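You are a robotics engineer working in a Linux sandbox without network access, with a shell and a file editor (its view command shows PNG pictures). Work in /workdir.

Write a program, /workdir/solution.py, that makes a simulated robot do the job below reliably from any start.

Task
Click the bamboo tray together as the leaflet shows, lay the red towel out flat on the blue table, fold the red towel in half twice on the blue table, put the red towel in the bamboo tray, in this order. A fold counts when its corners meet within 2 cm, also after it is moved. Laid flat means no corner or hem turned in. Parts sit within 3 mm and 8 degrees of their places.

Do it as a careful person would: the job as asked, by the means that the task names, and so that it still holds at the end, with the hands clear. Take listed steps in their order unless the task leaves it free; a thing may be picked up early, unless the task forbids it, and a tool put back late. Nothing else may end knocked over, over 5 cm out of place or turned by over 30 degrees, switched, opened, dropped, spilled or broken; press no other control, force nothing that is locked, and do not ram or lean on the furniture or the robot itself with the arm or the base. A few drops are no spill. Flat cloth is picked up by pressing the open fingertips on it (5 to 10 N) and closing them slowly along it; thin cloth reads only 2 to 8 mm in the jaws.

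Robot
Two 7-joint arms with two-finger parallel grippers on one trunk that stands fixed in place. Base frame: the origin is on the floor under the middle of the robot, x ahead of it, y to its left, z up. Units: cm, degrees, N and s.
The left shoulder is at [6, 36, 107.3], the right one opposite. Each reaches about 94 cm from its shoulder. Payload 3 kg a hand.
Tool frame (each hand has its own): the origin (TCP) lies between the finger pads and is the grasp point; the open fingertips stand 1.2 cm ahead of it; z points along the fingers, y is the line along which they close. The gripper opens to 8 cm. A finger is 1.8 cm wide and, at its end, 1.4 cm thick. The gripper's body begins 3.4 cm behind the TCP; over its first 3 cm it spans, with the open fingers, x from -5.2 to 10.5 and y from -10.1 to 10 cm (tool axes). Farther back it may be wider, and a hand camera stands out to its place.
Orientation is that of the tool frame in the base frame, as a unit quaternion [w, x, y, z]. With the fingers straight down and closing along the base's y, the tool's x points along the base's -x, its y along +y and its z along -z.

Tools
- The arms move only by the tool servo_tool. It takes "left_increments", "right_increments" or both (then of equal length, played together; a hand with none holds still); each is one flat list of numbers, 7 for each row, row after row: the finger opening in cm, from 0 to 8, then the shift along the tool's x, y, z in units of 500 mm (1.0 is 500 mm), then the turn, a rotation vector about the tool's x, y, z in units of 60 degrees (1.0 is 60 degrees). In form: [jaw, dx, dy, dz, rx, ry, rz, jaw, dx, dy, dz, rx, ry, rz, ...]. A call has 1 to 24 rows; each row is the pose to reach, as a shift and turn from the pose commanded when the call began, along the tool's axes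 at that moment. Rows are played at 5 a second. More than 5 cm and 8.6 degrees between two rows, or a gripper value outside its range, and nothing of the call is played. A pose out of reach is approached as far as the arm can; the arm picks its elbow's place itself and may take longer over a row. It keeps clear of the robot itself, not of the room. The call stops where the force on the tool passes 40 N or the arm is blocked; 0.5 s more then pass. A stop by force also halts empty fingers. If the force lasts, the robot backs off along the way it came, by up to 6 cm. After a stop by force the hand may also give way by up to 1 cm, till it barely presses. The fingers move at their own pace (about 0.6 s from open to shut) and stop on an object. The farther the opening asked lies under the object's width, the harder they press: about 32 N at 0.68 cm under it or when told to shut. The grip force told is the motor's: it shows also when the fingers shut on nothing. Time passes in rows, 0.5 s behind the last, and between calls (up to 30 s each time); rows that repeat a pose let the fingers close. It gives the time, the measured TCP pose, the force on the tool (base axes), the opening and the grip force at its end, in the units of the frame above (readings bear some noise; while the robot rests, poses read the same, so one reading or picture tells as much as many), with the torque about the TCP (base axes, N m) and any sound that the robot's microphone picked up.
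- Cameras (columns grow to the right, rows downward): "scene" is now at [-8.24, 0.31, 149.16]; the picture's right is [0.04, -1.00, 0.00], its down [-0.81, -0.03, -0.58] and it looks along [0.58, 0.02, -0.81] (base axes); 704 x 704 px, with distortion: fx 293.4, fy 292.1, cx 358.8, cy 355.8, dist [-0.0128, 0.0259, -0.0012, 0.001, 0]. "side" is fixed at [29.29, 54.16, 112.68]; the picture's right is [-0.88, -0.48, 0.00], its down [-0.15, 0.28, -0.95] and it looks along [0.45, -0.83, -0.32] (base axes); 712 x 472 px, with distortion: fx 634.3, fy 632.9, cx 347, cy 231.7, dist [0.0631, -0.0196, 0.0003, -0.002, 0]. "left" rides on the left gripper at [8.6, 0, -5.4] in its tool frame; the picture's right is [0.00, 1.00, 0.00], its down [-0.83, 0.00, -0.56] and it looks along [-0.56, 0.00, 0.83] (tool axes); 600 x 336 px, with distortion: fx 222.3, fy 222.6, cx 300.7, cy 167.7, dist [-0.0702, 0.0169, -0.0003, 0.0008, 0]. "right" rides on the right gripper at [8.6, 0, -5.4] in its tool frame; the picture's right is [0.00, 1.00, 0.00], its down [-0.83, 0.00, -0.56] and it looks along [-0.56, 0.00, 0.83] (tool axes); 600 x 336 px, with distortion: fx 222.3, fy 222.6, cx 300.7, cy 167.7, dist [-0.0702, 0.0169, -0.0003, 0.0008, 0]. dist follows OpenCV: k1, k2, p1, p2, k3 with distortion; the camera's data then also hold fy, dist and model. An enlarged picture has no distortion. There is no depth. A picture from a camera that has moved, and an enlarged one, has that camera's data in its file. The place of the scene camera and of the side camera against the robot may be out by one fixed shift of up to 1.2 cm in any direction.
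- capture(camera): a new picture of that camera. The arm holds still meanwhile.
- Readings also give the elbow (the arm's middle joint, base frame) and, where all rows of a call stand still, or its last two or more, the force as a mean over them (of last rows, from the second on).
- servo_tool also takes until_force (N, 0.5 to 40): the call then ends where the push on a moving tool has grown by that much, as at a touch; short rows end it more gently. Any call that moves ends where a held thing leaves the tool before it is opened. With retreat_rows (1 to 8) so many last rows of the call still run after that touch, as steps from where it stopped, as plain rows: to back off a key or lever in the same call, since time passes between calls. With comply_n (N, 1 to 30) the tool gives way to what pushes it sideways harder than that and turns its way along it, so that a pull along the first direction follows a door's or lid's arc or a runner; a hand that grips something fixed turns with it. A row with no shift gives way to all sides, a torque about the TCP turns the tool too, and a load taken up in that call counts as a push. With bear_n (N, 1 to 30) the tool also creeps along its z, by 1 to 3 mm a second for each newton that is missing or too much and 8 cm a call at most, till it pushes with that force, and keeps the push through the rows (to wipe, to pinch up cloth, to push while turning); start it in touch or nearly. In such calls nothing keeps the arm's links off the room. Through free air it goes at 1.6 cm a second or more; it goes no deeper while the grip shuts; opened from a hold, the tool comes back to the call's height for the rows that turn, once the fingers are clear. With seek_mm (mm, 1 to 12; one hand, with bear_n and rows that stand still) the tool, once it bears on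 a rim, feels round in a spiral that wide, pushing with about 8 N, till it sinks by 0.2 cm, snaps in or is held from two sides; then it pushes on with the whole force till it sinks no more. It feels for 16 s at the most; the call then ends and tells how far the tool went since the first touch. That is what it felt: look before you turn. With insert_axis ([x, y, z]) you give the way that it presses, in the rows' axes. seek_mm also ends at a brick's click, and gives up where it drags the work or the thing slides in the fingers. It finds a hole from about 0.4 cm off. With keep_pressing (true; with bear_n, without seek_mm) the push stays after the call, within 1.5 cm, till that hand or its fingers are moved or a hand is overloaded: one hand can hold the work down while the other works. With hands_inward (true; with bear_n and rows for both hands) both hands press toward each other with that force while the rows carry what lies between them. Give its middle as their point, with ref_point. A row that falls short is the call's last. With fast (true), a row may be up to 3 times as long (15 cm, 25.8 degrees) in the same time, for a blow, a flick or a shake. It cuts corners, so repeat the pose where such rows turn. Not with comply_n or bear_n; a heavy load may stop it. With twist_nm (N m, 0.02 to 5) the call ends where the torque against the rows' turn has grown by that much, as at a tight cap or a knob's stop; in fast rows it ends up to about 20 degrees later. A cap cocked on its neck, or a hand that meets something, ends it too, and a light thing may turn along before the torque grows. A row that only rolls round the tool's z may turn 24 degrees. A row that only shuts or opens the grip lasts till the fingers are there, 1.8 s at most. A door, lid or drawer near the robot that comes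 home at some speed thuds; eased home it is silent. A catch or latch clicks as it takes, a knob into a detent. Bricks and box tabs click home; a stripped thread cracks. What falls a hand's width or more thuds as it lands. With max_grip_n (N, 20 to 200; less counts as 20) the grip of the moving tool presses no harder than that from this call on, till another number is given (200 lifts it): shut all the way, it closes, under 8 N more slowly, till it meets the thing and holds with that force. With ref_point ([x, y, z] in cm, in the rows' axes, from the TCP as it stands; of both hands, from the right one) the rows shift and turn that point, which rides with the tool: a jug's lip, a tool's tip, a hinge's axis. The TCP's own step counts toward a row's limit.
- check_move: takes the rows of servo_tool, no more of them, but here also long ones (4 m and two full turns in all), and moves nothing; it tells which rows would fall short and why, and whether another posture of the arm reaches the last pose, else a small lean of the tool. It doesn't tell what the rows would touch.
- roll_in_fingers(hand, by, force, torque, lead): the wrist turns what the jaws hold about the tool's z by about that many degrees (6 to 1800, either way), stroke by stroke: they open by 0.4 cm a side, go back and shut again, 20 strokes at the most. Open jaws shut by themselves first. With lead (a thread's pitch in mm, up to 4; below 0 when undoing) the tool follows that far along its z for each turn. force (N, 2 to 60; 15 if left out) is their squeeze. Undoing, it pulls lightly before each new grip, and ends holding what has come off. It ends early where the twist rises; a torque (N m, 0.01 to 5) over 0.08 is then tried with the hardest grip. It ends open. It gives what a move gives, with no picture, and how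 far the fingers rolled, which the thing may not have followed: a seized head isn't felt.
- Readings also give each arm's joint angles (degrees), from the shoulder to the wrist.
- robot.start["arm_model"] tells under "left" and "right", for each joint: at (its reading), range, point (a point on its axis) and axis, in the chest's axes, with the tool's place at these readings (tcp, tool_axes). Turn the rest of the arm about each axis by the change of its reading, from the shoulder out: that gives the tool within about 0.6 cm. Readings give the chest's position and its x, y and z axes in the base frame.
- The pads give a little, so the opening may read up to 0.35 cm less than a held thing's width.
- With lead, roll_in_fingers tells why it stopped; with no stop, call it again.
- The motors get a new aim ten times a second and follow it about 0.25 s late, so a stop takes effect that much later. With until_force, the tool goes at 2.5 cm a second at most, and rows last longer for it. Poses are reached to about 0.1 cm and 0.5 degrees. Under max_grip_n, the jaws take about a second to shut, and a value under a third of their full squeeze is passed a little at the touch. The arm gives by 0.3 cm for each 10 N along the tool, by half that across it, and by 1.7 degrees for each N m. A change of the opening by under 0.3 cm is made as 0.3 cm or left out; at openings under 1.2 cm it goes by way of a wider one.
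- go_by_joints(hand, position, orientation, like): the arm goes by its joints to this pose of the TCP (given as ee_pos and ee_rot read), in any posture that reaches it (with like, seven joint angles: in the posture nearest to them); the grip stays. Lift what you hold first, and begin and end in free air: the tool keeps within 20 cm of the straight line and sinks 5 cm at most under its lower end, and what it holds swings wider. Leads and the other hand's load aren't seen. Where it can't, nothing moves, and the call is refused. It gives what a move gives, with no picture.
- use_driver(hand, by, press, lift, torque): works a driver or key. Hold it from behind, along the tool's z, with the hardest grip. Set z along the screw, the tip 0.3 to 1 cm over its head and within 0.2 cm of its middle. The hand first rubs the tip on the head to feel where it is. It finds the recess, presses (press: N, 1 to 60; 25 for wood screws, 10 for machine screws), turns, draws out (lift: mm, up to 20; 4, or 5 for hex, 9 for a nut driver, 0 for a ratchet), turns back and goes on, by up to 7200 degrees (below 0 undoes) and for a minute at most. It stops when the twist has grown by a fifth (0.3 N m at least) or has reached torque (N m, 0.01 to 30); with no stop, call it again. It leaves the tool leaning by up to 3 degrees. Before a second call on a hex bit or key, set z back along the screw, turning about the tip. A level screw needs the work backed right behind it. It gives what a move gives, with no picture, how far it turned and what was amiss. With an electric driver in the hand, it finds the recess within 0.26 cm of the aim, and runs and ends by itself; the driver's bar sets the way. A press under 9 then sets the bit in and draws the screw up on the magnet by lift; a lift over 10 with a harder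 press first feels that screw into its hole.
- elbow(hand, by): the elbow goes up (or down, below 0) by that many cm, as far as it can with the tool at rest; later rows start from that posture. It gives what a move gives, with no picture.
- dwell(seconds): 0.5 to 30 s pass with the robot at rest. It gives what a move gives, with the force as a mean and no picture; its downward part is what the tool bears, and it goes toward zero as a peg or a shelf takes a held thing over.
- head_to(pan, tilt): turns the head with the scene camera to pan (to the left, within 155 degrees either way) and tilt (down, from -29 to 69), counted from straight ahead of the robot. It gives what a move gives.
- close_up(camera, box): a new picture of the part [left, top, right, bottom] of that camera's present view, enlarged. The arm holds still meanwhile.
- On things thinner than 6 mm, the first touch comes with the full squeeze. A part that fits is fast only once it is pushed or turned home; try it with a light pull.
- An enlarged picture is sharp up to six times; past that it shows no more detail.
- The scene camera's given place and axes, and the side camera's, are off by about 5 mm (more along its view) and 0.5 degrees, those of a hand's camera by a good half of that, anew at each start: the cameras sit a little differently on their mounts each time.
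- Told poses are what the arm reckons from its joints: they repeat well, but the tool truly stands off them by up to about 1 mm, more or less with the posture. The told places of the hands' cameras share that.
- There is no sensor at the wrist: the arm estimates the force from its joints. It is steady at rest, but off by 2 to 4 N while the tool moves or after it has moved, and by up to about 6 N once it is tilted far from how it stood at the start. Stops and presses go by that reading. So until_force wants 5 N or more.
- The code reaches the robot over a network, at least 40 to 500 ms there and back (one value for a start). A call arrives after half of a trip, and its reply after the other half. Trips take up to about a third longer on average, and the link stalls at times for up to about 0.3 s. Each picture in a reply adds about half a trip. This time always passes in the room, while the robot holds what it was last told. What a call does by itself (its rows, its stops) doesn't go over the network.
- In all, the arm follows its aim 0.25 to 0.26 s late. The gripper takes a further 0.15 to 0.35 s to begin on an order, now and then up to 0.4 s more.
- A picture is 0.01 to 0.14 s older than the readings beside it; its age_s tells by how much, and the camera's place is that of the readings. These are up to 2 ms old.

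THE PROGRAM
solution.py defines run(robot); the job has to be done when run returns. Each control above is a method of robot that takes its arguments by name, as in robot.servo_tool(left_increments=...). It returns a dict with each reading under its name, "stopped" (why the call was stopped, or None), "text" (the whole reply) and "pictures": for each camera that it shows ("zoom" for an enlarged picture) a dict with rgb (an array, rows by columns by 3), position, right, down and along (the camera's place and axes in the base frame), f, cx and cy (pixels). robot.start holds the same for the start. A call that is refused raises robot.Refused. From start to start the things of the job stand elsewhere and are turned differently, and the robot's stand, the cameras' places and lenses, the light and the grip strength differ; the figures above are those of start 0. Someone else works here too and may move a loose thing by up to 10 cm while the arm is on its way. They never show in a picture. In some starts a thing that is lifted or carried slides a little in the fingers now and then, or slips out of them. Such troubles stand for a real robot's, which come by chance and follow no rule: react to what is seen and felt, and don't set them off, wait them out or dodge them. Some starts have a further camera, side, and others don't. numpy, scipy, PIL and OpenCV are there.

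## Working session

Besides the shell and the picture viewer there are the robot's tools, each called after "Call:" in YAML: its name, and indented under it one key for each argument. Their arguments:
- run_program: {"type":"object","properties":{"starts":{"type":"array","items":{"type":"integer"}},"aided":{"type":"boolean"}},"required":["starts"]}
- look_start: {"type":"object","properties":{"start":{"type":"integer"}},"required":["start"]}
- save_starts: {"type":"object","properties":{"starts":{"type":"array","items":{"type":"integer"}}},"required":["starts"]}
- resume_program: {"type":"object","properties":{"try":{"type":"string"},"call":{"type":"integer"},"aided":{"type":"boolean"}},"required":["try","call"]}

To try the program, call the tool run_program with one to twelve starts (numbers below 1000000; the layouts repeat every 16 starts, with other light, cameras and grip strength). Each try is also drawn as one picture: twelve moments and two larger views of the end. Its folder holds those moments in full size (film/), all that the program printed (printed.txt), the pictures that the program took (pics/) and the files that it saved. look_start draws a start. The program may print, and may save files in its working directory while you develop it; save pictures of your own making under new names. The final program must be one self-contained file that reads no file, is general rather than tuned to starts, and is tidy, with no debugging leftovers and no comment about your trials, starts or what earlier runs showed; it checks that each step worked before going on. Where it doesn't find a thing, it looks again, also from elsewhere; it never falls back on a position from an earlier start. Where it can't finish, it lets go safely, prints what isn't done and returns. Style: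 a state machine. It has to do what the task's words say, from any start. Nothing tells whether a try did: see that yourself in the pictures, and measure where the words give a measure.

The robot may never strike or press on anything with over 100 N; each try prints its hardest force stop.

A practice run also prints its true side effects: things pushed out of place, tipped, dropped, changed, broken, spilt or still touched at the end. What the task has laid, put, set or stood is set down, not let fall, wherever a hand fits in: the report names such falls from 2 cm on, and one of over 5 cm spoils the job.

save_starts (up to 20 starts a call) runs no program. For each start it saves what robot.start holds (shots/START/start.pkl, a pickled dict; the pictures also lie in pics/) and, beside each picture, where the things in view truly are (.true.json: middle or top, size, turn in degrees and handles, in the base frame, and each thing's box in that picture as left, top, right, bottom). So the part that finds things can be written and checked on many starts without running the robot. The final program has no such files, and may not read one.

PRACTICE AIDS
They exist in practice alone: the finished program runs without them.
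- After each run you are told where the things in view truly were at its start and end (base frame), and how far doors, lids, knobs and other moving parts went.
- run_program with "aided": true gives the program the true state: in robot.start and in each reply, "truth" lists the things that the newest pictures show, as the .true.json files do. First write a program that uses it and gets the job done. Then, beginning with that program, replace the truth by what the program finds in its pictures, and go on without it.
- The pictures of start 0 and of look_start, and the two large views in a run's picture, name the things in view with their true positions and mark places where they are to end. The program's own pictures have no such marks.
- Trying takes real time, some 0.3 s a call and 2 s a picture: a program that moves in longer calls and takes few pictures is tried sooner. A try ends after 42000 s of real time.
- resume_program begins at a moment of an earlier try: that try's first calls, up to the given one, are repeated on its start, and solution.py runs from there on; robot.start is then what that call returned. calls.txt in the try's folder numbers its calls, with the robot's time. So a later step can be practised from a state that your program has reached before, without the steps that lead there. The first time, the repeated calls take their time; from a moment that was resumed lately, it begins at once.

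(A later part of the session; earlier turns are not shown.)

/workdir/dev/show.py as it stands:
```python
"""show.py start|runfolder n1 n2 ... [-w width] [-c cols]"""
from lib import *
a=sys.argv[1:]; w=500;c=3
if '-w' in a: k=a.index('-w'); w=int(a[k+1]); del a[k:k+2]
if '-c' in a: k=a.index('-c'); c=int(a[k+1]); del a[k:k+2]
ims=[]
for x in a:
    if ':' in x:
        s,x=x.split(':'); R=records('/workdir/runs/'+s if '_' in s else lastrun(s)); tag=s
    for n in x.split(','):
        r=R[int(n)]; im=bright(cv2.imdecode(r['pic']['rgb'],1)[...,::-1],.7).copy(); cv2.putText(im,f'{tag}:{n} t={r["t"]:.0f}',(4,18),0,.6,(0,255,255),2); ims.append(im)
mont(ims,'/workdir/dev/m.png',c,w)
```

```bash
cd /workdir && for s in 7 11; do echo "######## $s"; sed -n '/CLOTH begins/,$p' runs/022_start$s/log.txt | grep -v -E "elbow|! joints" | cut -c1-235; done
```

```text
######## 7
 296.3 CLOTH begins
 299.7   towel 38 0.23 [19.28 20.37 17.11 15.75] [ 6.5   1.31 13.   15.19] 0.48
 299.7    seen [51.67 25.   50.67  5.75 70.92  8.   67.42 24.75] true [49.6, 25.2, 76.2, 51.1, 5.4, 74.1, 70.0, 7.7, 74.5, 70.1, 21.8, 74.1] 80.20 0.23
 299.7 == spread 4
 303.8   from above [51.17 24.75 49.67  5.   69.17  5.5  72.67 18.5 ] [ 2.31  0.5  16.12  0.12]
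 306.6    option -8.19 Hold([61.59 20.47 74.93] way -16 span 28.0 (90, 270) lean [ -4.19 -14.4 ])
 306.6   hold Hold([61.59 20.47 74.93] way -16 span 16.0 (90, 270) lean [ -4.19 -14.4 ]) A
 321.5   pinch [('right', array([54.01, 22.94, 74.72]), 0.65)]
 332.6   pinch [('left', array([69.45, 18.47, 74.53]), 0.0)]
 338.6   pinch [('left', array([69.39, 18.38, 74.54]), 0.19)]
 348.5   stretched 35.43 0.19 0.23 [ 2.8 -5.1  1.2] [ 1.1  4.7 -1.3]
 357.8    peek 40 [array([40.41, 27.53, 74.73]), array([40.44, -7.89, 74.57])] [52.0, -7.3, 74.4, 73.4, -6.8, 74.2, 48.9, 33.5, 74.1, 54.3, 16.3, 74.3] 77.30 0.61
 370.4   towel 41 0.63 [36.5  32.9  47.11 13.86] [17.12  5.38  3.88  2.62] 0.41
 370.4    seen [ 35.67  23.    41.67 -13.    73.92  -6.5   46.42  31.75] true [52.3, -8.5, 74.6, 73.5, -6.6, 74.2, 46.0, 31.8, 74.1, 53.6, 15.8, 74.3] 77.10 0.64
 370.4 == spread 4
 370.4    option -13.71 Hold([59.2  11.92 74.7 ] way 126 span 40.7 (90, 90) lean [-0. -0.])
 370.4   hold Hold([59.2  11.92 74.7 ] way 126 span 40.7 (90, 90) lean [-0. -0.]) B
 386.4   pinch [('left', array([48.71, 26.6 , 74.2 ]), 0.27), ('right', array([69.82, -2.6 , 74.18]), 0.27)]
 393.1   stretched 39.36 0.23 0.23 [ 1.9 -4.5 -1.2] [ 0.9  3.8 -1.7]
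 404.0    peek 42 [array([71.91, 29.58, 74.98]), array([71.93, -9.79, 75.08])] [38.4, -15.3, 74.1, 73.0, -11.2, 74.2, 73.2, 31.0, 74.1, 38.2, 33.8, 74.1] 76.70 0.96
 411.1   towel 43 1.00 [48.5  35.5  49.27 34.01] [2.38 0.81 1.31 2.  ] 0.90
 411.1    seen [ 38.67  33.75  38.42 -14.75  73.92 -14.5   72.67  34.75] true [38.4, -15.3, 74.1, 73.1, -14.7, 74.5, 72.6, 34.7, 74.1, 38.2, 33.8, 74.1] 74.80 0.99
 411.1   slack [ 0.4   1.14  0.36 -0.36 -0.86 -0.11] 0
 411.1 == smooth 4
 411.1    option -2.27 Hold([55.91 10.37 74.7 ] way 91 span 44.4 (90, 90) lean [-0. -0.])
 420.4   tugged [(array([55.78, 33.29, 74.18]), array([-1. , -4.9, 10.7])), (array([ 56.25, -12.56,  74.18]), array([ 0. ,  6. , 10.4]))]
 424.4   towel 44 1.00 [48.5  35.26 48.51 34.51] [3.25 0.12 2.12 1.94] 0.50
 424.4    seen [ 38.67  33.5   38.67 -15.    73.92 -14.25  73.17  34.25] true [38.5, -15.5, 74.1, 73.5, -14.6, 74.1, 72.8, 34.5, 74.1, 38.3, 33.8, 74.1] 74.90 0.99
 424.4   slack [ 0.15 -0.11  0.64 -0.87 -0.13  0.12] 1
 424.4 == fold 4
 424.4   crease Hold([56.3   9.63 74.95] way 1 span 30.8 (180, 180) lean [-19.    -0.41]) bow 0.19
 435.4   pinch [('left', array([72.12,  9.9 , 74.5 ]), 0.23), ('right', array([41.22,  9.45, 74.48]), 0.23)]
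 454.3   towel 45 0.53 [25.35 35.51 24.47 34.4 ] [8.12 2.25 3.25 2.44] 1.06
 454.3    seen [ 36.67  12.    38.92 -13.25  74.17  -9.    70.92  15.25] true [33.6, 8.2, 73.6, 68.2, 15.3, 74.1, 70.8, 15.2, 74.1, 35.8, 11.8, 74.1] 75.90 0.54 GAPS [35.3, 37.9, 2.6, 4.2, 32.6, 35.2]
 454.3   front edge [35.19 12.45 74.  ] [ 37.81 -13.19  74.  ] depth [36.81 36.27] front 35.42
 454.3 == draw_to_edge 4
 463.8   tugged [(array([38.25, 10.35, 74.28]), array([ 4.6, -1.5, 10.6])), (array([ 38.22, -10.21,  74.23]), array([2.9, 1.6, 9.2]))]
 468.5   towel 46 0.53 [25.75 34.79 24.3  33.25] [11.75  1.19  4.38  3.  ] 0.85
 468.5    seen [ 35.92  12.25  35.92 -13.5   70.67 -11.75  69.17  12.5 ] true [32.9, 8.8, 71.2, 66.5, 12.9, 74.1, 69.1, 12.6, 74.1, 34.0, 12.0, 73.7] 75.60 0.53 GAPS [34.0, 36.5, 2.6, 4.2, 32.5, 35.1]
 468.5   front edge [33.08 12.37 74.  ] [ 34.26 -13.28  74.  ] depth [36.81 36.27] front 35.42
 468.5 == draw_to_edge 4
 477.5   tugged [(array([37.89, 10.02, 74.34]), array([-0.7, -0.4,  1.9])), (array([ 38.82, -10.47,  74.34]), array([1. , 1.2, 0.4]))]
 481.3   towel 47 0.52 [25.5  35.03 24.3  33.25] [11.62  0.88  4.12  3.06] 0.76
 481.3    seen [ 35.92  12.25  35.67 -13.25  70.67 -11.75  69.17  12.5 ] true [33.0, 8.7, 71.2, 66.5, 12.9, 74.1, 69.1, 12.6, 74.1, 34.1, 12.0, 73.7] 75.60 0.53 GAPS [33.9, 36.4, 2.6, 4.3, 32.4, 35.0]
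 481.3   front edge [33.08 12.35 74.  ] [ 34.28 -13.25  74.  ] depth [36.81 36.27] front 35.42
 481.3 == draw_to_edge 4
 490.2   tugged [(array([38.13, 10.04, 74.28]), array([ 1.9, -1.4,  6. ])), (array([ 38.3 , -10.5 ,  74.23]), array([3. , 1.6, 9.4]))]
 494.0   towel 48 0.52 [25.51 35.01 24.53 33.  ] [8.56 1.75 4.25 2.88] 1.00
 494.0    seen [ 35.92  12.5   35.17 -13.    70.17 -12.25  68.92  12.25] true [33.3, 9.0, 71.0, 66.4, 12.5, 74.1, 69.0, 12.2, 74.1, 34.2, 12.2, 73.8] 75.60 0.53 GAPS [33.4, 36.0, 2.6, 4.3, 32.2, 34.8]
 494.0   front edge [32.84 12.5  74.  ] [ 33.87 -13.25  74.  ] depth [36.81 36.27] front 35.42
 494.0 == fold_again 4
 499.4   posture left [ -20.  -15.   72.  162. -105.   22.   65.] [0.08 0.42]
 501.9   posture right [-29. -48.  94. 174. -22. -16.   6.] [0.08 0.22]
 511.7   clamped [(0.23, array([ 4.2, -1.2,  6.9])), (0.3, array([3.6, 2.8, 7.1]))] [35.57 10.13 74.75]
 511.7    peek 49 [array([35.57, 10.13, 74.75]), array([ 35.69, -10.85,  74.87])] [31.9, 8.4, 71.4, 66.0, 12.4, 74.1, 68.6, 12.1, 74.1, 34.1, 11.5, 76.1] 76.70 0.53 GAPS [34.4, 37.0, 2.6, 6.0, 32.0, 34.6]
 522.8   out 50 2.68 [63.51 10.12 88.02] tail [37.65 12.   74.  ] [ 36.92 -14.75  74.  ] [64.7, -15.1, 74.8, 34.4, -2.1, 74.2, 37.9, 11.8, 74.1, 63.2, 11.5, 89.8] 90.40 0.43
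 527.2    peek 51 [array([41.94, 10.01, 75.85]), array([ 41.31, -11.01,  75.94])] [50.1, -19.9, 74.1, 34.0, -1.7, 74.7, 38.0, 11.9, 74.1, 40.7, 11.4, 77.4] 78.90 0.31 GAPS [24.3, 34.0, 14.2, 32.8, 15.0, 4.3]
 541.0   towel 52 0.33 [26.04 20.06 30.25 18.52] [0.25 1.44 1.19 2.12] 1.27
 541.0    seen [ 38.17  12.    36.67 -14.    56.42 -17.5   56.67  12.75] true [50.2, -19.7, 74.1, 34.1, -1.6, 74.7, 38.0, 11.9, 74.1, 39.4, 11.7, 74.3] 78.90 0.32 GAPS [24.2, 33.9, 14.1, 33.2, 14.3, 1.4]
 541.0 == spread 4
 545.1   from above [ 37.67  11.    36.17 -14.25  56.17 -18.5   56.42  12.25] [1.25 1.5  8.19 4.25]
 548.0    option -9.03 Hold([55.1  -3.12 74.7 ] way 90 span 28.0 (90, 90) lean [-0.  0.])
 548.0   hold Hold([55.1  -3.12 74.7 ] way 90 span 24.4 (90, 90) lean [-0.  0.]) B
 556.7   pinch [('right', array([ 55.1 , -15.2 ,  74.02]), 0.0)]
 562.6   pinch [('right', array([ 55.05, -15.37,  74.02]), 0.0)]
 567.8   still open [3.61]
 569.9   pinch [('right', array([ 54.96, -15.18,  74.  ]), 0.0)]
 571.6 TROUBLE the towel does not come up in the fingers
 571.6 == recover 4
 575.4 == clear_table 4
 575.4   tray in view 54 1.52 [-0.09  0.16  0.03] err [-0.06  0.17 -0.07] yaw -0.4 tilt 0/0.0
 575.4   tray [ 49.98 -51.07  74.  ] 90.57 goal [ 49.92 -51.14  74.  ] True
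 575.4   towel 55 0.33 [25.79 20.47 29.75 18.53] [2.19 1.5  1.19 2.  ] 1.48
 575.4    seen [ 38.17  11.75  36.67 -14.    56.92 -17.    56.67  12.75] true [50.2, -19.7, 74.1, 34.1, -1.6, 74.7, 38.0, 11.9, 74.1, 39.4, 11.7, 74.3] 78.90 0.32 GAPS [24.2, 33.9, 14.1, 33.2, 14.3, 1.4]
 575.4 == spread 4
 581.0   from above [ 37.67  11.    36.42 -14.75  56.17 -18.5   56.17  12.5 ] [1.31 0.69 7.38 4.  ]
 583.9    option -9.20 Hold([54.97 -3.   74.7 ] way 90 span 28.0 (90, 90) lean [-0.  0.])
 583.9   hold Hold([54.97 -3.   74.7 ] way 90 span 24.6 (90, 90) lean [-0.  0.]) B
 598.8   pinch [('left', array([55.05,  9.28, 74.31]), 0.46)]
 609.6   pinch [('right', array([ 55.15, -15.13,  74.16]), 0.08)]
 615.3   pinch [('right', array([ 55.04, -15.19,  74.2 ]), 0.11)]
 627.7   stretched 46.38 0.23 0.11 [ 1.1 -3.   1.8] [1.4 3.  0.3]
 638.8    peek 57 [array([71.91, 33.05, 75.07]), array([ 71.92, -13.29,  75.05])] [69.7, -13.1, 76.9, 41.6, -4.6, 74.1, 56.8, 31.8, 74.1, 59.8, 33.0, 74.9] 77.20 0.64 GAPS [29.5, 46.8, 39.4, 47.2, 41.8, 3.3]
 645.8   towel 58 0.69 [43.01 32.28 49.26 19.01] [11.81  1.62  6.75  1.44] 1.70
 645.8    seen [ 56.17  38.5   43.17  -2.5   74.17 -11.5   75.17  37.75] true [69.5, -11.8, 75.0, 43.0, -2.8, 74.1, 56.9, 33.2, 74.1, 59.8, 35.1, 75.0] 77.70 0.66 GAPS [28.0, 46.7, 38.6, 47.9, 41.5, 3.6]
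 645.8 == spread 4
 645.8    option -13.70 Hold([50.81 17.64 74.7 ] way 72 span 36.6 (90, 90) lean [-0.  0.])
 645.8   hold Hold([50.81 17.64 74.7 ] way 72 span 36.6 (90, 90) lean [-0.  0.]) A
 657.0   pinch [('left', array([55.68, 32.79, 74.36]), 0.23), ('right', array([46.16,  2.52, 74.18]), 0.27)]
 662.8   stretched 32.60 0.23 0.27 [ 1.6 -5.   1.1] [0.2 4.8 0.2]
 671.9    peek 59 [array([40.46, 26.1 , 74.71]), array([40.46, -6.45, 74.79])] [71.0, -11.4, 74.1, 39.3, -8.1, 74.1, 43.6, 22.3, 74.1, 64.1, 28.8, 74.1] 77.80 0.76
 685.4   towel 60 0.80 [41.27 33.5  43.16 28.54] [6.25 0.06 2.81 2.25] 1.03
 685.4    seen [ 39.17  30.5   37.92 -10.75  71.42 -11.    67.67  32.  ] true [71.0, -11.4, 74.1, 37.7, -11.0, 74.1, 42.3, 24.3, 74.1, 64.1, 28.8, 74.1] 77.80 0.80
 685.4 == spread 4
 685.4    option -14.09 Hold([68.35 10.4  74.7 ] way 95 span 36.8 (90, 90) lean [-0. -0.])
 685.4   hold Hold([68.35 10.4  74.7 ] way 95 span 36.8 (90, 90) lean [-0. -0.]) B
 696.7   pinch [('left', array([67.02, 26.48, 74.22]), 0.23), ('right', array([69.93, -5.65, 74.16]), 0.23)]
 703.2   stretched 34.23 0.23 0.23 [ 1.  -4.1  0.8] [ 0.9  5.5 -0.3]
 714.2    peek 61 [array([71.88, 27.  , 75.03]), array([72.01, -7.24, 75.  ])] [73.2, -8.4, 74.1, 38.7, -11.6, 74.1, 39.1, 29.0, 74.1, 65.7, 27.4, 74.1] 77.10 0.84
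 719.1 CAPPED
 719.1 END real 3486.42 cpu 50.92
######## 11
 270.5 CLOTH begins
 273.8   towel 34 0.24 [19.81 20.37 17.02 15.77] [ 5.56  2.88 14.06 13.06] 0.95
 273.8    seen [57.13 30.5  55.63 10.75 75.88 13.   72.88 29.75] true [54.6, 30.2, 76.2, 56.1, 10.4, 74.1, 75.0, 12.7, 74.5, 75.1, 26.8, 74.1] 80.20 0.23
 273.8 == spread 4
 277.7   from above [56.13 30.   54.88 10.25 74.13 11.   77.63 23.75] [ 1.25  0.81 17.62  0.62]
 280.4    option -6.54 Hold([56.7  20.05 74.7 ] way 86 span 28.0 (90, 90) lean [-0.  0.])
 280.4   hold Hold([56.7  20.05 74.7 ] way 86 span 13.4 (90, 90) lean [-0.  0.]) A
 291.3   pinch [('right', array([56.31, 13.45, 74.48]), 0.27)]
 307.1   pinch [('left', array([57.22, 26.73, 74.37]), 0.46)]
 313.8   stretched 31.26 0.27 0.27 [ 1.3 -2.9 -1. ] [-1.8  2.8  1.2]
 322.7    peek 36 [array([45.48, 29.11, 74.76]), array([45.4 , -2.13, 74.73])] [62.6, 21.5, 74.1, 46.4, -0.6, 74.1, 80.2, 9.0, 74.1, 65.0, 31.8, 74.1] 76.80 0.58
 329.5   towel 37 0.60 [31.85 38.77 25.54 29.05] [3.62 7.69 4.81 2.31] 1.04
 329.5    seen [42.13 25.5  44.63 -6.25 80.38  8.75 70.38 32.25] true [61.5, 19.8, 74.1, 46.2, -2.7, 74.1, 80.6, 8.9, 74.1, 63.1, 31.0, 74.1] 77.40 0.61
 329.5 == spread 4
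 329.5    option -10.86 Hold([62.04  2.36 74.93] way 23 span 32.4 (90, 270) lean [-5.8  13.83])
 329.5     check right hand would fall short: row 10 (row 10: joint 7 at its end (1 is at the shoulder); short by 1.2 cm and 51.0 degrees; another posture of the arm reaches the last pose)
 329.5    option -8.53 Hold([56.53 27.71 74.82] way 13 span 28.0 (90, 270) lean [ 1.86 -7.78])
 329.5     check right hand would fall short: row 10 (row 10: joint 7 at its end (1 is at the shoulder); short by 1.5 cm and 55.0 degrees; another posture of the arm reaches the last pose)
 329.5    option -7.07 Hold([62.04  2.36 74.93] way 23 span 32.4 (90, 90) lean [-5.8  13.83])
 329.5   hold Hold([62.04  2.36 74.93] way 23 span 32.4 (90, 90) lean [-5.8  13.83]) B
 345.2   pinch [('left', array([75.09,  7.42, 74.42]), 0.31), ('right', array([49.35, -3.1 , 74.61]), 0.28)]
 351.0   stretched 28.60 0.31 0.27 [ 0.  -0.6  0.5] [-1.2  2.1  0. ]
 361.9    peek 38 [array([76.89, 27.78, 75.03]), array([76.88, -0.62, 75.37])] [45.5, 3.8, 74.1, 68.5, -1.9, 74.1, 77.8, 29.1, 74.1, 43.2, 29.1, 74.1] 78.10 0.70
 372.6   towel 39 0.74 [36.67 32.39 35.02 34.53] [ 0.88  1.38 10.62  5.38] 1.18
 372.6    seen [45.13 28.75 48.63 -7.75 80.88 -4.75 79.63 30.25] true [45.9, 3.7, 74.1, 68.5, -2.9, 74.1, 79.8, 30.0, 74.1, 44.7, 28.8, 74.1] 76.90 0.74
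 372.6 == spread 4
 372.6    option -12.22 Hold([48.07 10.61 74.7 ] way 95 span 30.3 (90, 90) lean [-0. -0.])
 372.6   hold Hold([48.07 10.61 74.7 ] way 95 span 30.3 (90, 90) lean [-0. -0.]) A
 387.7   pinch [('left', array([46.94, 23.34, 74.21]), 0.27), ('right', array([49.37, -2.07, 74.32]), 0.36)]
 393.2   stretched 26.05 0.27 0.36 [ 0.8 -0.5  0.1] [-1.2  0.1 -0.1]
 402.1    peek 40 [array([45.44, 26.5 , 74.76]), array([45.41,  0.42, 74.68])] [46.3, 7.0, 74.1, 72.7, -1.2, 74.1, 74.6, 28.8, 74.1, 43.9, 28.2, 74.1] 77.90 0.64
 408.9   towel 41 0.69 [33.26 33.31 36.5  32.27] [2.12 2.62 4.06 5.06] 1.06
 408.9    seen [42.63 29.75 41.88 -3.5  74.88 -8.   74.88 28.5 ] true [44.0, 6.8, 74.1, 72.7, -1.2, 74.1, 74.6, 28.8, 74.1, 42.1, 29.8, 74.1] 77.70 0.69
 408.9 == spread 4
 408.9    option -11.21 Hold([73.68 10.25 74.82] way 90 span 30.1 (90, 90) lean [-8.  0.])
 408.9   hold Hold([73.68 10.25 74.82] way 90 span 30.1 (90, 90) lean [-8.  0.]) B
 424.1   still open [0.27, 0.71]
 425.5   pinch [('left', array([73.95, 23.08, 74.32]), 0.27), ('right', array([73.88, -2.49, 74.42]), 0.71)]
 431.6   stretched 26.97 0.27 0.28 [ 0.7 -2.9 -0.1] [-1.3  1.5  1.8]
 442.4    peek 42 [array([76.91, 26.95, 75.09]), array([76.92, -0.02, 75.04])] [43.3, 4.0, 74.1, 69.4, 0.9, 74.1, 78.1, 28.2, 74.1, 43.0, 30.7, 74.1] 77.20 0.71
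 449.9   towel 43 0.75 [36.32 33.84 34.77 34.76] [2.56 4.69 2.88 2.94] 0.11
 449.9    seen [43.63 30.25 45.88 -6.   79.63 -3.5  78.38 31.25] true [43.3, 4.0, 74.1, 69.3, 0.3, 74.1, 78.5, 31.1, 74.1, 43.3, 30.5, 74.1] 77.20 0.75
 449.9 == spread 4
 449.9    option -11.53 Hold([45.95 12.2  74.7 ] way 94 span 29.9 (90, 90) lean [-0. -0.])
 449.9   hold Hold([45.95 12.2  74.7 ] way 94 span 29.9 (90, 90) lean [-0. -0.]) A
 460.5   pinch [('left', array([45.23, 24.9 , 74.18]), 0.27), ('right', array([46.79, -0.44, 74.33]), 0.25)]
 466.6   stretched 27.00 0.27 0.25 [ 0.1 -2.5  0.4] [-0.6  2.8  0.4]
 475.5    peek 44 [array([45.37, 27.05, 74.7 ]), array([45.36,  0.04, 74.73])] [53.3, 2.3, 74.1, 71.6, -5.4, 74.1, 74.8, 32.0, 74.1, 43.8, 28.8, 74.1] 78.30 0.73
 482.7   towel 45 0.79 [37.54 31.76 39.51 32.52] [ 2.44  6.12 16.56  2.12] 1.01
 482.7    seen [42.63 30.75 44.38 -6.75 76.13 -7.5  75.13 32.  ] true [50.8, 0.9, 74.1, 71.6, -5.4, 74.1, 75.1, 32.0, 74.1, 42.4, 31.1, 74.1] 78.20 0.78
 482.7 == spread 4
 482.7    option -11.52 Hold([74.43 12.22 74.93] way 91 span 33.1 (90, 90) lean [-15.    -0.38])
 482.7   hold Hold([74.43 12.22 74.93] way 91 span 33.1 (90, 90) lean [-15.    -0.38]) B
 493.2   pinch [('left', array([74.39, 26.39, 74.4 ]), 0.25), ('right', array([75.18, -2.07, 74.51]), 0.24)]
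 501.1   stretched 35.68 0.25 0.22 [-0.8 -2.8 -1.1] [-1.2  1.9  1.1]
 511.8    peek 46 [array([76.88, 31.28, 74.96]), array([76.85, -4.35, 75.01])] [44.1, -6.9, 74.1, 74.2, -2.7, 74.1, 78.0, 32.8, 74.1, 43.2, 35.6, 74.1] 76.50 0.87
 519.6   towel 47 0.91 [44.76 36.15 41.   34.75] [2.06 1.69 1.75 2.56] 0.99
 519.6    seen [ 44.88  34.5   43.88 -10.25  79.88  -7.    79.63  34.  ] true [43.3, -7.0, 74.1, 73.6, -5.2, 74.1, 79.7, 34.0, 74.1, 44.6, 34.8, 74.1] 76.80 0.90
 519.6 == spread 4
 519.6    option -14.60 Hold([45.58 12.1  74.7 ] way 89 span 38.4 (90, 90) lean [-0.  0.])
 519.6   hold Hold([45.58 12.1  74.7 ] way 89 span 38.4 (90, 90) lean [-0.  0.]) A
 533.9   pinch [('left', array([45.98, 29.01, 74.21]), 0.29), ('right', array([45.35, -4.69, 74.67]), 0.55)]
 539.6   stretched 34.42 0.31 0.27 [-0.9 -4.5 -0.9] [-2.2  3.3  0.8]
 548.5    peek 48 [array([45.47, 30.68, 74.67]), array([45.39, -3.62, 75.07])] [45.6, -0.8, 74.1, 72.8, -4.7, 74.1, 75.1, 36.6, 74.1, 45.3, 30.8, 74.1] 77.40 0.82
 556.7   towel 49 0.89 [41.3  35.59 41.97 33.39] [6.56 4.   5.62 4.06] 0.91
 556.7    seen [42.13 33.25 44.13 -8.   79.63 -5.5  75.38 36.25] true [45.7, -2.5, 74.1, 72.8, -4.7, 74.1, 75.1, 36.6, 74.1, 42.1, 33.4, 74.1] 76.60 0.88
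 556.7 == spread 4
 556.7    option -13.06 Hold([76.31 15.25 75.02] way 96 span 35.6 (90, 90) lean [-20.89  -2.13])
 556.7   hold Hold([76.31 15.25 75.02] way 96 span 35.6 (90, 90) lean [-20.89  -2.13]) B
 571.7   pinch [('left', array([75.27, 30.7 , 74.5 ]), 0.25), ('right', array([78.23, -0.02, 74.57]), 0.67)]
 577.0   stretched 30.26 0.25 0.20 [ 2.8 -3.7 -1.1] [-0.6  1.8  2.3]
 587.9    peek 50 [array([76.91, 28.59, 75.09]), array([76.92, -1.5 , 75.06])] [40.8, -5.3, 74.1, 69.6, -1.2, 74.1, 77.8, 30.0, 74.1, 43.5, 34.0, 74.1] 76.90 0.83
 595.3   towel 51 0.86 [43.02 35.95 38.75 35.  ] [5.38 2.12 0.31 3.  ] 0.88
 595.3    seen [43.63 33.25 42.38 -9.75 78.13 -6.   78.63 32.75] true [40.8, -5.3, 74.1, 69.6, -1.3, 74.1, 78.4, 33.0, 74.1, 43.6, 33.9, 74.1] 76.70 0.85
 595.3 == spread 4
 595.3    option -13.66 Hold([44.2  11.72 74.7 ] way 88 span 36.6 (90, 90) lean [-0.  0.])
 595.3   hold Hold([44.2  11.72 74.7 ] way 88 span 36.6 (90, 90) lean [-0.  0.]) A
 605.9   pinch [('left', array([44.67, 27.75, 74.21]), 0.29), ('right', array([43.8 , -4.26, 74.33]), 0.6)]
 611.6   stretched 32.92 0.27 0.48 [ 0.  -2.6 -0.6] [-1.1  2.5  1.5]
 620.5    peek 52 [array([45.43, 30.  , 74.75]), array([45.44, -3.05, 74.76])] [42.9, -2.7, 74.5, 71.3, -4.2, 74.1, 77.0, 36.2, 74.1, 45.3, 29.9, 74.1] 77.50 0.82
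 627.5   towel 53 0.89 [41.55 35.   42.5  33.52] [12.19  1.06  7.5   2.94] 0.39
 627.5    seen [44.13 35.   42.13 -6.5  77.13 -6.25 77.63 36.25] true [42.2, -2.0, 74.1, 71.2, -4.2, 74.1, 77.7, 36.2, 74.1, 44.6, 34.6, 74.1] 77.00 0.89
 627.5 == spread 4
 631.3 END real 3132.08 cpu 44.16
```

```bash
cd /workdir/dev && python3 show.py 022_start11:35,37,39,41,43,45,47,49,51,53 022_start7:41,43,45,58,60 -w 400 -c 5
```

```text
(no output)
```

View /workdir/dev/m.png

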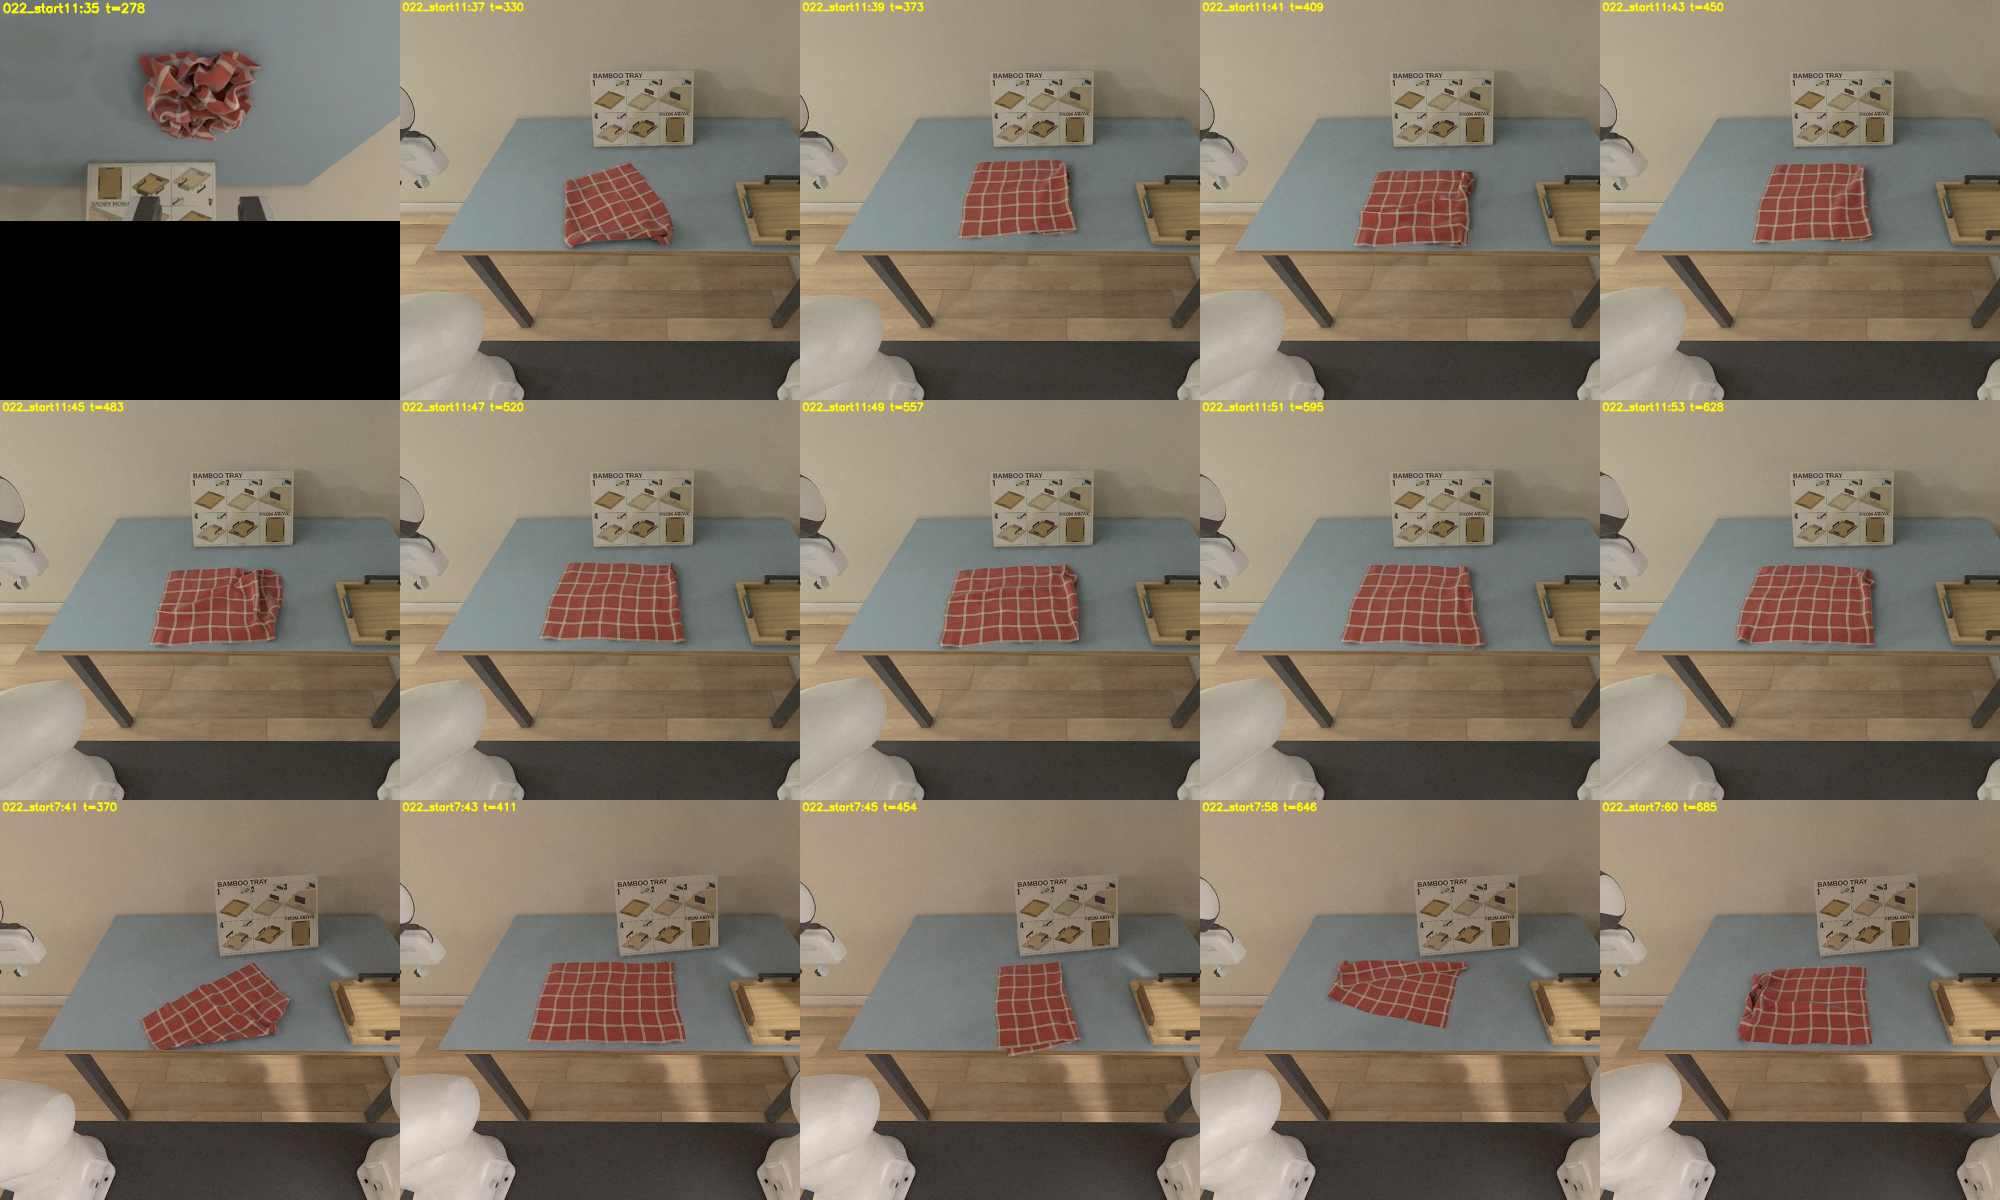

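```bash
cd /workdir && for s in 4 6 13; do echo "######## $s"; sed -n '/CLOTH begins/,$p' runs/022_start$s/log.txt | grep -v -E "elbow|! joints|   seen|option|tray|== clear|== recover" | cut -c1-215 | head -62; done
```

```text
######## 4
 266.4 CLOTH begins
 269.5   towel 34 0.24 [19.79 20.37 17.02 16.02] [ 5.25  2.25 13.62 14.56] 0.79
 269.5 == spread 4
 273.9   from above [50.75 30.   49.25 10.75 68.5  10.75 71.75 23.75] [ 1.25  0.44 14.31  4.69]
 276.4   hold Hold([60.91 25.72 75.02] way -17 span 15.5 (90, 270) lean [ -5.99 -20.13]) A
 291.1   pinch [('right', array([53.82, 28.33, 74.72]), 0.66)]
 306.8   pinch [('left', array([68.53, 23.81, 74.47]), 0.43)]
 316.5   stretched 35.29 0.21 0.33 [-0.7 -0.7 -0.4] [-1.1  0.6 -1.9]
 325.2    peek 36 [array([40.51, 27.66, 74.79]), array([40.51, -7.63, 74.85])] [47.2, -2.6, 74.1, 73.1, -5.9, 74.2, 44.9, 27.1, 74.1, 55.5, 12.7, 74.2] 77.90 0.59
 342.1   towel 37 0.61 [40.29 33.93 43.57 12.5 ] [7.25 0.25 3.56 8.25] 1.37
 342.1 == spread 4
 342.1   hold Hold([60.49 10.37 74.7 ] way 122 span 37.2 (90, 90) lean [-0. -0.]) B
 353.0   pinch [('left', array([51.88, 24.16, 74.17]), 0.17), ('right', array([69.26, -3.39, 74.2 ]), 0.18)]
 359.6   stretched 36.02 0.17 0.17 [ 0.1 -0.7  0.1] [-2.4  3.2  1.2]
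 370.2    peek 38 [array([72.01, 27.98, 74.97]), array([72.03, -8.14, 75.05])] [39.3, -12.9, 74.1, 71.5, -10.6, 74.1, 72.6, 35.6, 74.1, 37.4, 33.6, 74.1] 76.10 0.95
 376.5   towel 39 0.97 [46.02 35.54 47.33 34.38] [1.62 0.94 1.12 7.81] 0.87
 376.5 == spread 4
 376.5   hold Hold([39.95 10.54 74.7 ] way 92 span 39.6 (90, 90) lean [-0. -0.]) A
 386.6   pinch [('left', array([39.46, 28.06, 74.18]), 0.23), ('right', array([40.56, -7.06, 74.21]), 0.23)]
 393.0   stretched 37.76 0.25 0.23 [ 0.4 -1.9  0.4] [-4.3  2.5 -1.4]
 401.7    peek 40 [array([40.58, 28.77, 74.64]), array([40.51, -8.94, 74.67])] [39.1, -10.7, 74.1, 72.4, -12.2, 74.3, 65.9, 34.5, 74.1, 41.4, 26.7, 74.2] 77.70 0.84
 408.2   towel 41 0.87 [41.25 34.5  41.78 32.5 ] [ 9.    2.31  1.   22.12] 0.66
 408.2 == spread 4
 408.2   hold Hold([71.31  8.83 74.7 ] way 92 span 35.4 (90, 90) lean [-0. -0.]) B
 419.2   pinch [('left', array([70.91, 24.29, 74.18]), 0.25), ('right', array([71.96, -6.5 , 74.21]), 0.23)]
 425.8   stretched 32.41 0.25 0.23 [-1.2 -2.1  1.2] [-2.3  2.3  0.9]
 437.8    peek 42 [array([72.06, 26.18, 75.05]), array([72.04, -6.23, 75.07])] [38.3, -11.9, 74.1, 72.3, -7.9, 74.2, 73.3, 34.3, 74.1, 38.5, 34.0, 74.1] 76.70 0.92
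 444.1   towel 43 0.96 [45.25 35.52 47.01 34.63] [1.69 0.56 0.62 7.44] 1.00
 444.1 == spread 4
 444.1   hold Hold([39.95 11.12 74.7 ] way 90 span 38.9 (90, 90) lean [-0.  0.]) A
 458.6   pinch [('left', array([39.98, 28.27, 74.31]), 0.14), ('right', array([40.01, -5.98, 74.21]), 0.23)]
 462.4 TROUBLE the towel has slipped out of the fingers
 466.5      ! {} ['right hand out of reach, approached as far as the arm can: row 3 (row 3: the arm would meet the other arm; sho'] [('right', array([33.82,  1.18]))] [('right', [57.48, 12.73, 110.62], [17, 35, 39, 
 476.1   towel 45 0.23 [18.56 16.05 14.77 18.66] [13.5  17.88 17.88  0.94] 0.58
 476.1 == spread 4
 480.9   from above [47.75 14.   60.75 -0.25 71.25 12.5  61.75 25.  ] [13.25 15.69 17.25  0.19]
 483.3     check right hand would fall short: row 10 (row 10: joint 7 at its end (1 is at the shoulder); short by 1.1 cm and 49.0 degrees; another posture of the arm reaches the last pose)
 483.3   hold Hold([55.14  7.68 74.7 ] way 132 span 12.9 (90, 90) lean [-0. -0.]) A
 493.8   pinch [('left', array([50.91, 12.49, 74.36]), 0.26)]
 504.0   still open [4.5]
 505.9   pinch [('right', array([59.48,  2.85, 74.05]), 0.0)]
 510.5   still open [3.61]
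 512.2   pinch [('right', array([59.58,  3.01, 74.05]), 0.0)]
 517.4   pinch [('right', array([59.51,  3.11, 74.05]), 0.0)]
 518.9 TROUBLE the towel does not come up in the fingers
 522.0      ! {} ['left hand out of reach, approached as far as the arm can: row 8 (row 8: the arm would meet the other arm; shor'] [('left', array([8.03, 0.41]))] [('left', [53.86, 16.01, 96.39], [-9, 4, 32, 132, -
 523.7      ! {} ['stopped in row 6 (right hand): the force on the tool passed its limit at 50 N (the readings are from after the'] [('left', array([15.64,  5.73]))] [('left', [49.42, 16.13, 87.09], [-8, 9, 31, 145,
 527.9      ! {'fast': True} ['stopped in row 4 (right hand): the force on the tool passed its limit at 61 N (the readings are from after the'] [('left', array([37.87, 45.53])), ('right', array([59.19, 43.67]))] [('
 527.9 TROUBLE a hand was stopped on its way: stopped in row 4 (right hand): the force on the tool passed its limit at 61 N (the readings are from after the stop); the commanded pose is now the measured one
 532.5   towel 48 0.21 [17.   17.02 14.9  18.34] [11.38  4.94 18.31 20.06] 1.07
 532.5 == spread 4
 537.1   from above [48.   27.   43.5  11.5  60.25  8.5  67.   20.  ] [ 9.69  6.81 19.5  20.56]
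 539.6   hold Hold([52.09 11.18 74.7 ] way 170 span 10.6 (270, 90) lean [0. 0.]) A
 553.8   still open [0.72]
 555.3   pinch [('left', array([46.91, 12.06, 74.45]), 0.72)]
 567.0   pinch [('right', array([57.41, 10.28, 74.2 ]), 0.25)]
 576.4   stretched 39.24 0.25 0.25 [-2.2 -0.9 -2.2] [-2.8  3.  -1.2]
 585.2    peek 50 [array([40.59, 29.48, 74.9 ]), array([40.55, -9.6 , 74.7 ])] [37.1, -10.4, 74.4, 70.0, -7.0, 75.0, 57.3, 40.3, 74.1, 49.1, 30.5, 74.1] 77.70 0.68
 595.1   towel 51 0.75 [48.25 32.85 48.7  22.19] [0.31 8.12 5.5  5.69] 2.50
 595.1 == spread 4
 595.1   hold Hold([64.96 16.99 74.7 ] way 103 span 42.3 (90, 90) lean [-0. -0.]) B
 606.2   pinch [('left', array([60.9 , 35.4 , 74.18]), 0.23), ('right', array([69.26, -1.37, 74.21]), 0.23)]
######## 6
 320.4 CLOTH begins
 324.0   towel 36 0.24 [19.58 18.76 13.53 21.6 ] [ 6.    1.94 16.19  5.5 ] 0.93
 324.0 == spread 4
 328.2   from above [56.31 25.25 55.06  5.75 74.31  6.5  77.81 19.  ] [ 2.69  0.94 16.38  0.06]
 331.2   hold Hold([56.88 15.42 74.7 ] way 86 span 13.1 (90, 90) lean [-0.  0.]) A
 347.3   still open [0.85]
 348.9   pinch [('right', array([56.63,  8.99, 74.48]), 0.85)]
 360.0   pinch [('left', array([57.41, 21.88, 74.28]), 0.2)]
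 367.7   stretched 33.78 0.20 0.44 [-2.  -2.3 -1.3] [ 0.1  1.2 -0.6]
 376.9    peek 38 [array([45.38, 30.39, 74.7 ]), array([45.4 , -3.37, 75.  ])] [62.1, 16.0, 74.1, 44.9, -6.5, 74.1, 79.2, 11.5, 74.1, 63.2, 31.4, 74.1] 78.30 0.55
 390.1   towel 39 0.60 [33.99 39.79 29.7  23.26] [ 5.94  7.94  3.81 13.06] 1.67
 390.1 == spread 4
 390.1   hold Hold([44.    5.77 74.7 ] way 97 span 27.6 (90, 90) lean [-0. -0.]) A
 405.1   still open [1.05, 0.71]
 406.7   pinch [('left', array([42.77, 17.23, 74.29]), 1.05), ('right', array([45.41, -5.63, 74.42]), 0.71)]
 414.5   stretched 29.14 0.85 0.68 [ 0.7 -0.4 -1.7] [ 1.   1.8 -0.5]
 423.8    peek 40 [array([45.23, 28.02, 74.75]), array([45.31, -1.12, 74.79])] [61.9, 19.3, 74.1, 46.6, -4.2, 75.1, 79.1, 8.4, 74.1, 63.3, 26.4, 75.3] 77.00 0.57
 431.0   towel 41 0.59 [33.39 37.9  24.61 28.99] [10.06  0.69  6.31  9.5 ] 0.56
 431.0 == spread 4
 431.0   hold Hold([57.45 27.08 74.82] way 13 span 22.6 (90, 270) lean [ 1.79 -7.8 ]) A
 442.8   pinch [('right', array([46.55, 24.84, 74.37]), 0.0)]
 450.5   pinch [('right', array([46.54, 24.82, 74.4 ]), 0.27)]
 461.1   pinch [('left', array([68.49, 29.74, 74.27]), 0.0)]
 466.9   pinch [('left', array([68.51, 29.72, 74.26]), 0.0)]
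 472.8   pinch [('left', array([68.44, 29.69, 74.26]), 0.0)]
 474.5 TROUBLE the towel does not come up in the fingers
 477.0      ! {} ['right hand out of reach, approached as far as the arm can: row 2 (row 2: the arm would meet the other arm; sho'] [('right', array([26.39,  7.37]))] [('right', [43.42, 22.44, 86.24], [53, 38, 4, 97
 479.2      ! {} ['stopped in row 8 (right hand): the force on the tool passed its limit at 51 N (the readings are from after the'] [('right', array([8.62, 2.22]))] [('right', [35.51, 22.68, 70.82], [63, 52, 0, 98, 
 485.6   towel 43 0.49 [23.51 27.95 36.   25.  ] [ 7.62 17.    1.75  7.12] 0.35
 485.6 == spread 4
 485.6   hold Hold([56.61  8.23 74.7 ] way 52 span 29.6 (90, 90) lean [-0.  0.]) B
 498.7   pinch [('left', array([64.43, 18.19, 74.18]), 0.24), ('right', array([49.08, -1.67, 74.4 ]), 0.24)]
 505.5   stretched 28.39 0.24 0.24 [-0.7 -0.9 -1.1] [0.8 2.8 0.2]
 516.6    peek 44 [array([76.86, 27.58, 75.05]), array([76.84, -0.83, 75.  ])] [40.0, 1.2, 74.1, 69.2, -7.3, 74.2, 78.3, 28.6, 74.1, 43.8, 33.0, 74.1] 77.00 0.75
 524.5   towel 45 0.77 [35.84 37.25 34.51 34.01] [2.88 3.75 7.31 3.88] 1.18
 524.5 == spread 4
 524.5   hold Hold([44.51 15.29 74.7 ] way 86 span 29.4 (90, 90) lean [-0.  0.]) A
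 535.5   pinch [('left', array([45.44, 27.75, 74.21]), 0.24), ('right', array([43.72,  2.86, 74.49]), 0.51)]
 542.0   stretched 27.13 0.24 0.31 [-0.9 -2.3 -0.6] [-0.3  1.4 -1.5]
 551.3    peek 46 [array([45.4 , 26.93, 74.74]), array([45.35, -0.23, 74.71])] [42.5, -5.5, 74.3, 77.6, -7.1, 74.2, 73.6, 33.8, 74.1, 44.9, 26.7, 74.1] 76.20 0.73
 558.6   towel 47 0.78 [36.82 34.51 40.97 32.85] [4.44 1.5  0.81 4.38] 1.31
 558.6 == spread 4
 558.6   hold Hold([74.49 13.5  74.93] way 96 span 34.6 (90, 90) lean [-14.92  -1.56]) B
 574.9   pinch [('left', array([73.34, 28.47, 74.4 ]), 0.58), ('right', array([76.42, -1.28, 74.54]), 0.0)]
 580.9   pinch [('right', array([76.51, -1.16, 74.54]), 0.0)]
 586.7   pinch [('right', array([76.43, -1.27, 74.55]), 0.0)]
 588.5 TROUBLE the towel does not come up in the fingers
 601.5   towel 49 0.48 [29.96 34.9  23.28 22.37] [ 9.38  0.5   1.81 28.  ] 0.72
 601.5 == spread 4
 601.5   hold Hold([72.96  5.64 75.02] way 114 span 16.9 (90, 90) lean [-19.17  -8.57]) B
 618.2   pinch [('left', array([70.02, 13.42, 74.47]), 0.0)]
 625.0   pinch [('left', array([69.88, 13.53, 74.48]), 0.24)]
 637.0   pinch [('right', array([76.74, -1.65, 74.36]), 0.0)]
 642.7   pinch [('right', array([76.86, -1.91, 74.35]), 0.0)]
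 648.6   pinch [('right', array([76.75, -1.81, 74.35]), 0.0)]
 650.4 TROUBLE the towel does not come up in the fingers
 662.6   towel 51 0.21 [19.68 16.63 19.64 17.86] [13.38  3.06  3.25 15.12] 2.68
 662.6 == spread 4
 668.4   from above [48.56 15.   57.06 -1.75 69.31  9.   61.56 28.  ] [13.    3.25  4.81 18.56]
 671.3   hold Hold([62.39  4.53 74.7 ] way 41 span 9.9 (90, 270) lean [-0.  0.]) B
 682.6   pinch [('right', array([58.8 ,  1.37, 74.36]), 0.17)]
 695.4   pinch [('left', array([66.15,  7.64, 74.03]), 0.0)]
######## 13
 308.1 CLOTH begins
 312.6   towel 39 0.24 [19.56 20.9  16.82 16.01] [ 6.62  1.44 13.81 13.31] 0.71
 312.6 == spread 4
 316.3   from above [56.55 35.25 55.05 15.75 74.55 16.   78.3  29.  ] [ 2.75  0.12 16.25  0.94]
 318.9   hold Hold([57.   25.41 74.93] way 86 span 13.2 (90, 90) lean [-14.96   1.15]) A
 333.4   pinch [('right', array([56.75, 18.91, 74.58]), 0.41)]
 348.9   pinch [('left', array([57.88, 31.92, 74.46]), 0.22)]
 356.1   stretched 33.14 0.22 0.41 [-0.3 -2.8  0.8] [-1.1  4.6 -0.1]
 365.1    peek 41 [array([45.36, 29.91, 74.71]), array([45.34, -3.12, 74.75])] [61.4, 19.6, 74.1, 50.2, -2.0, 74.5, 79.1, 13.2, 74.1, 61.3, 37.4, 74.1] 77.50 0.57
 371.6   towel 42 0.61 [35.22 40.46 29.6  24.01] [11.19  7.81  2.06  3.  ] 0.45
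 371.6 == spread 4
 371.6   hold Hold([51.68 29.73 74.7 ] way 31 span 17.6 (90, 270) lean [-0.  0.]) A
 382.9   pinch [('right', array([44.23, 25.15, 74.22]), 0.18)]
 393.5   pinch [('left', array([59.18, 34.26, 74.03]), 0.0)]
 398.3   still open [3.46]
 400.3   pinch [('left', array([59.26, 34.32, 74.03]), 0.0)]
 405.3   still open [0.88]
 407.1   pinch [('left', array([59.3 , 34.35, 74.05]), 0.0)]
 408.7 TROUBLE the towel does not come up in the fingers
 410.9      ! {} ['right hand out of reach, approached as far as the arm can: row 3 (row 3: the arm would meet the other arm; sho'] [('right', array([28.01,  0.16]))] [('right', [40.14, 19.01, 87.28], [28, 37, 34, 1
 419.6 TROUBLE the towel is not in sight
 423.8 TROUBLE the towel is not in sight
 428.0 TROUBLE the towel is not in sight
 432.3 TROUBLE the towel is not in sight
 436.5 TROUBLE the towel is not in sight
 440.8 TROUBLE the towel is not in sight
 445.1 TROUBLE the towel is not in sight
 449.3 TROUBLE the towel is not in sight
 456.3 END real 1831.73 cpu 51.54
```

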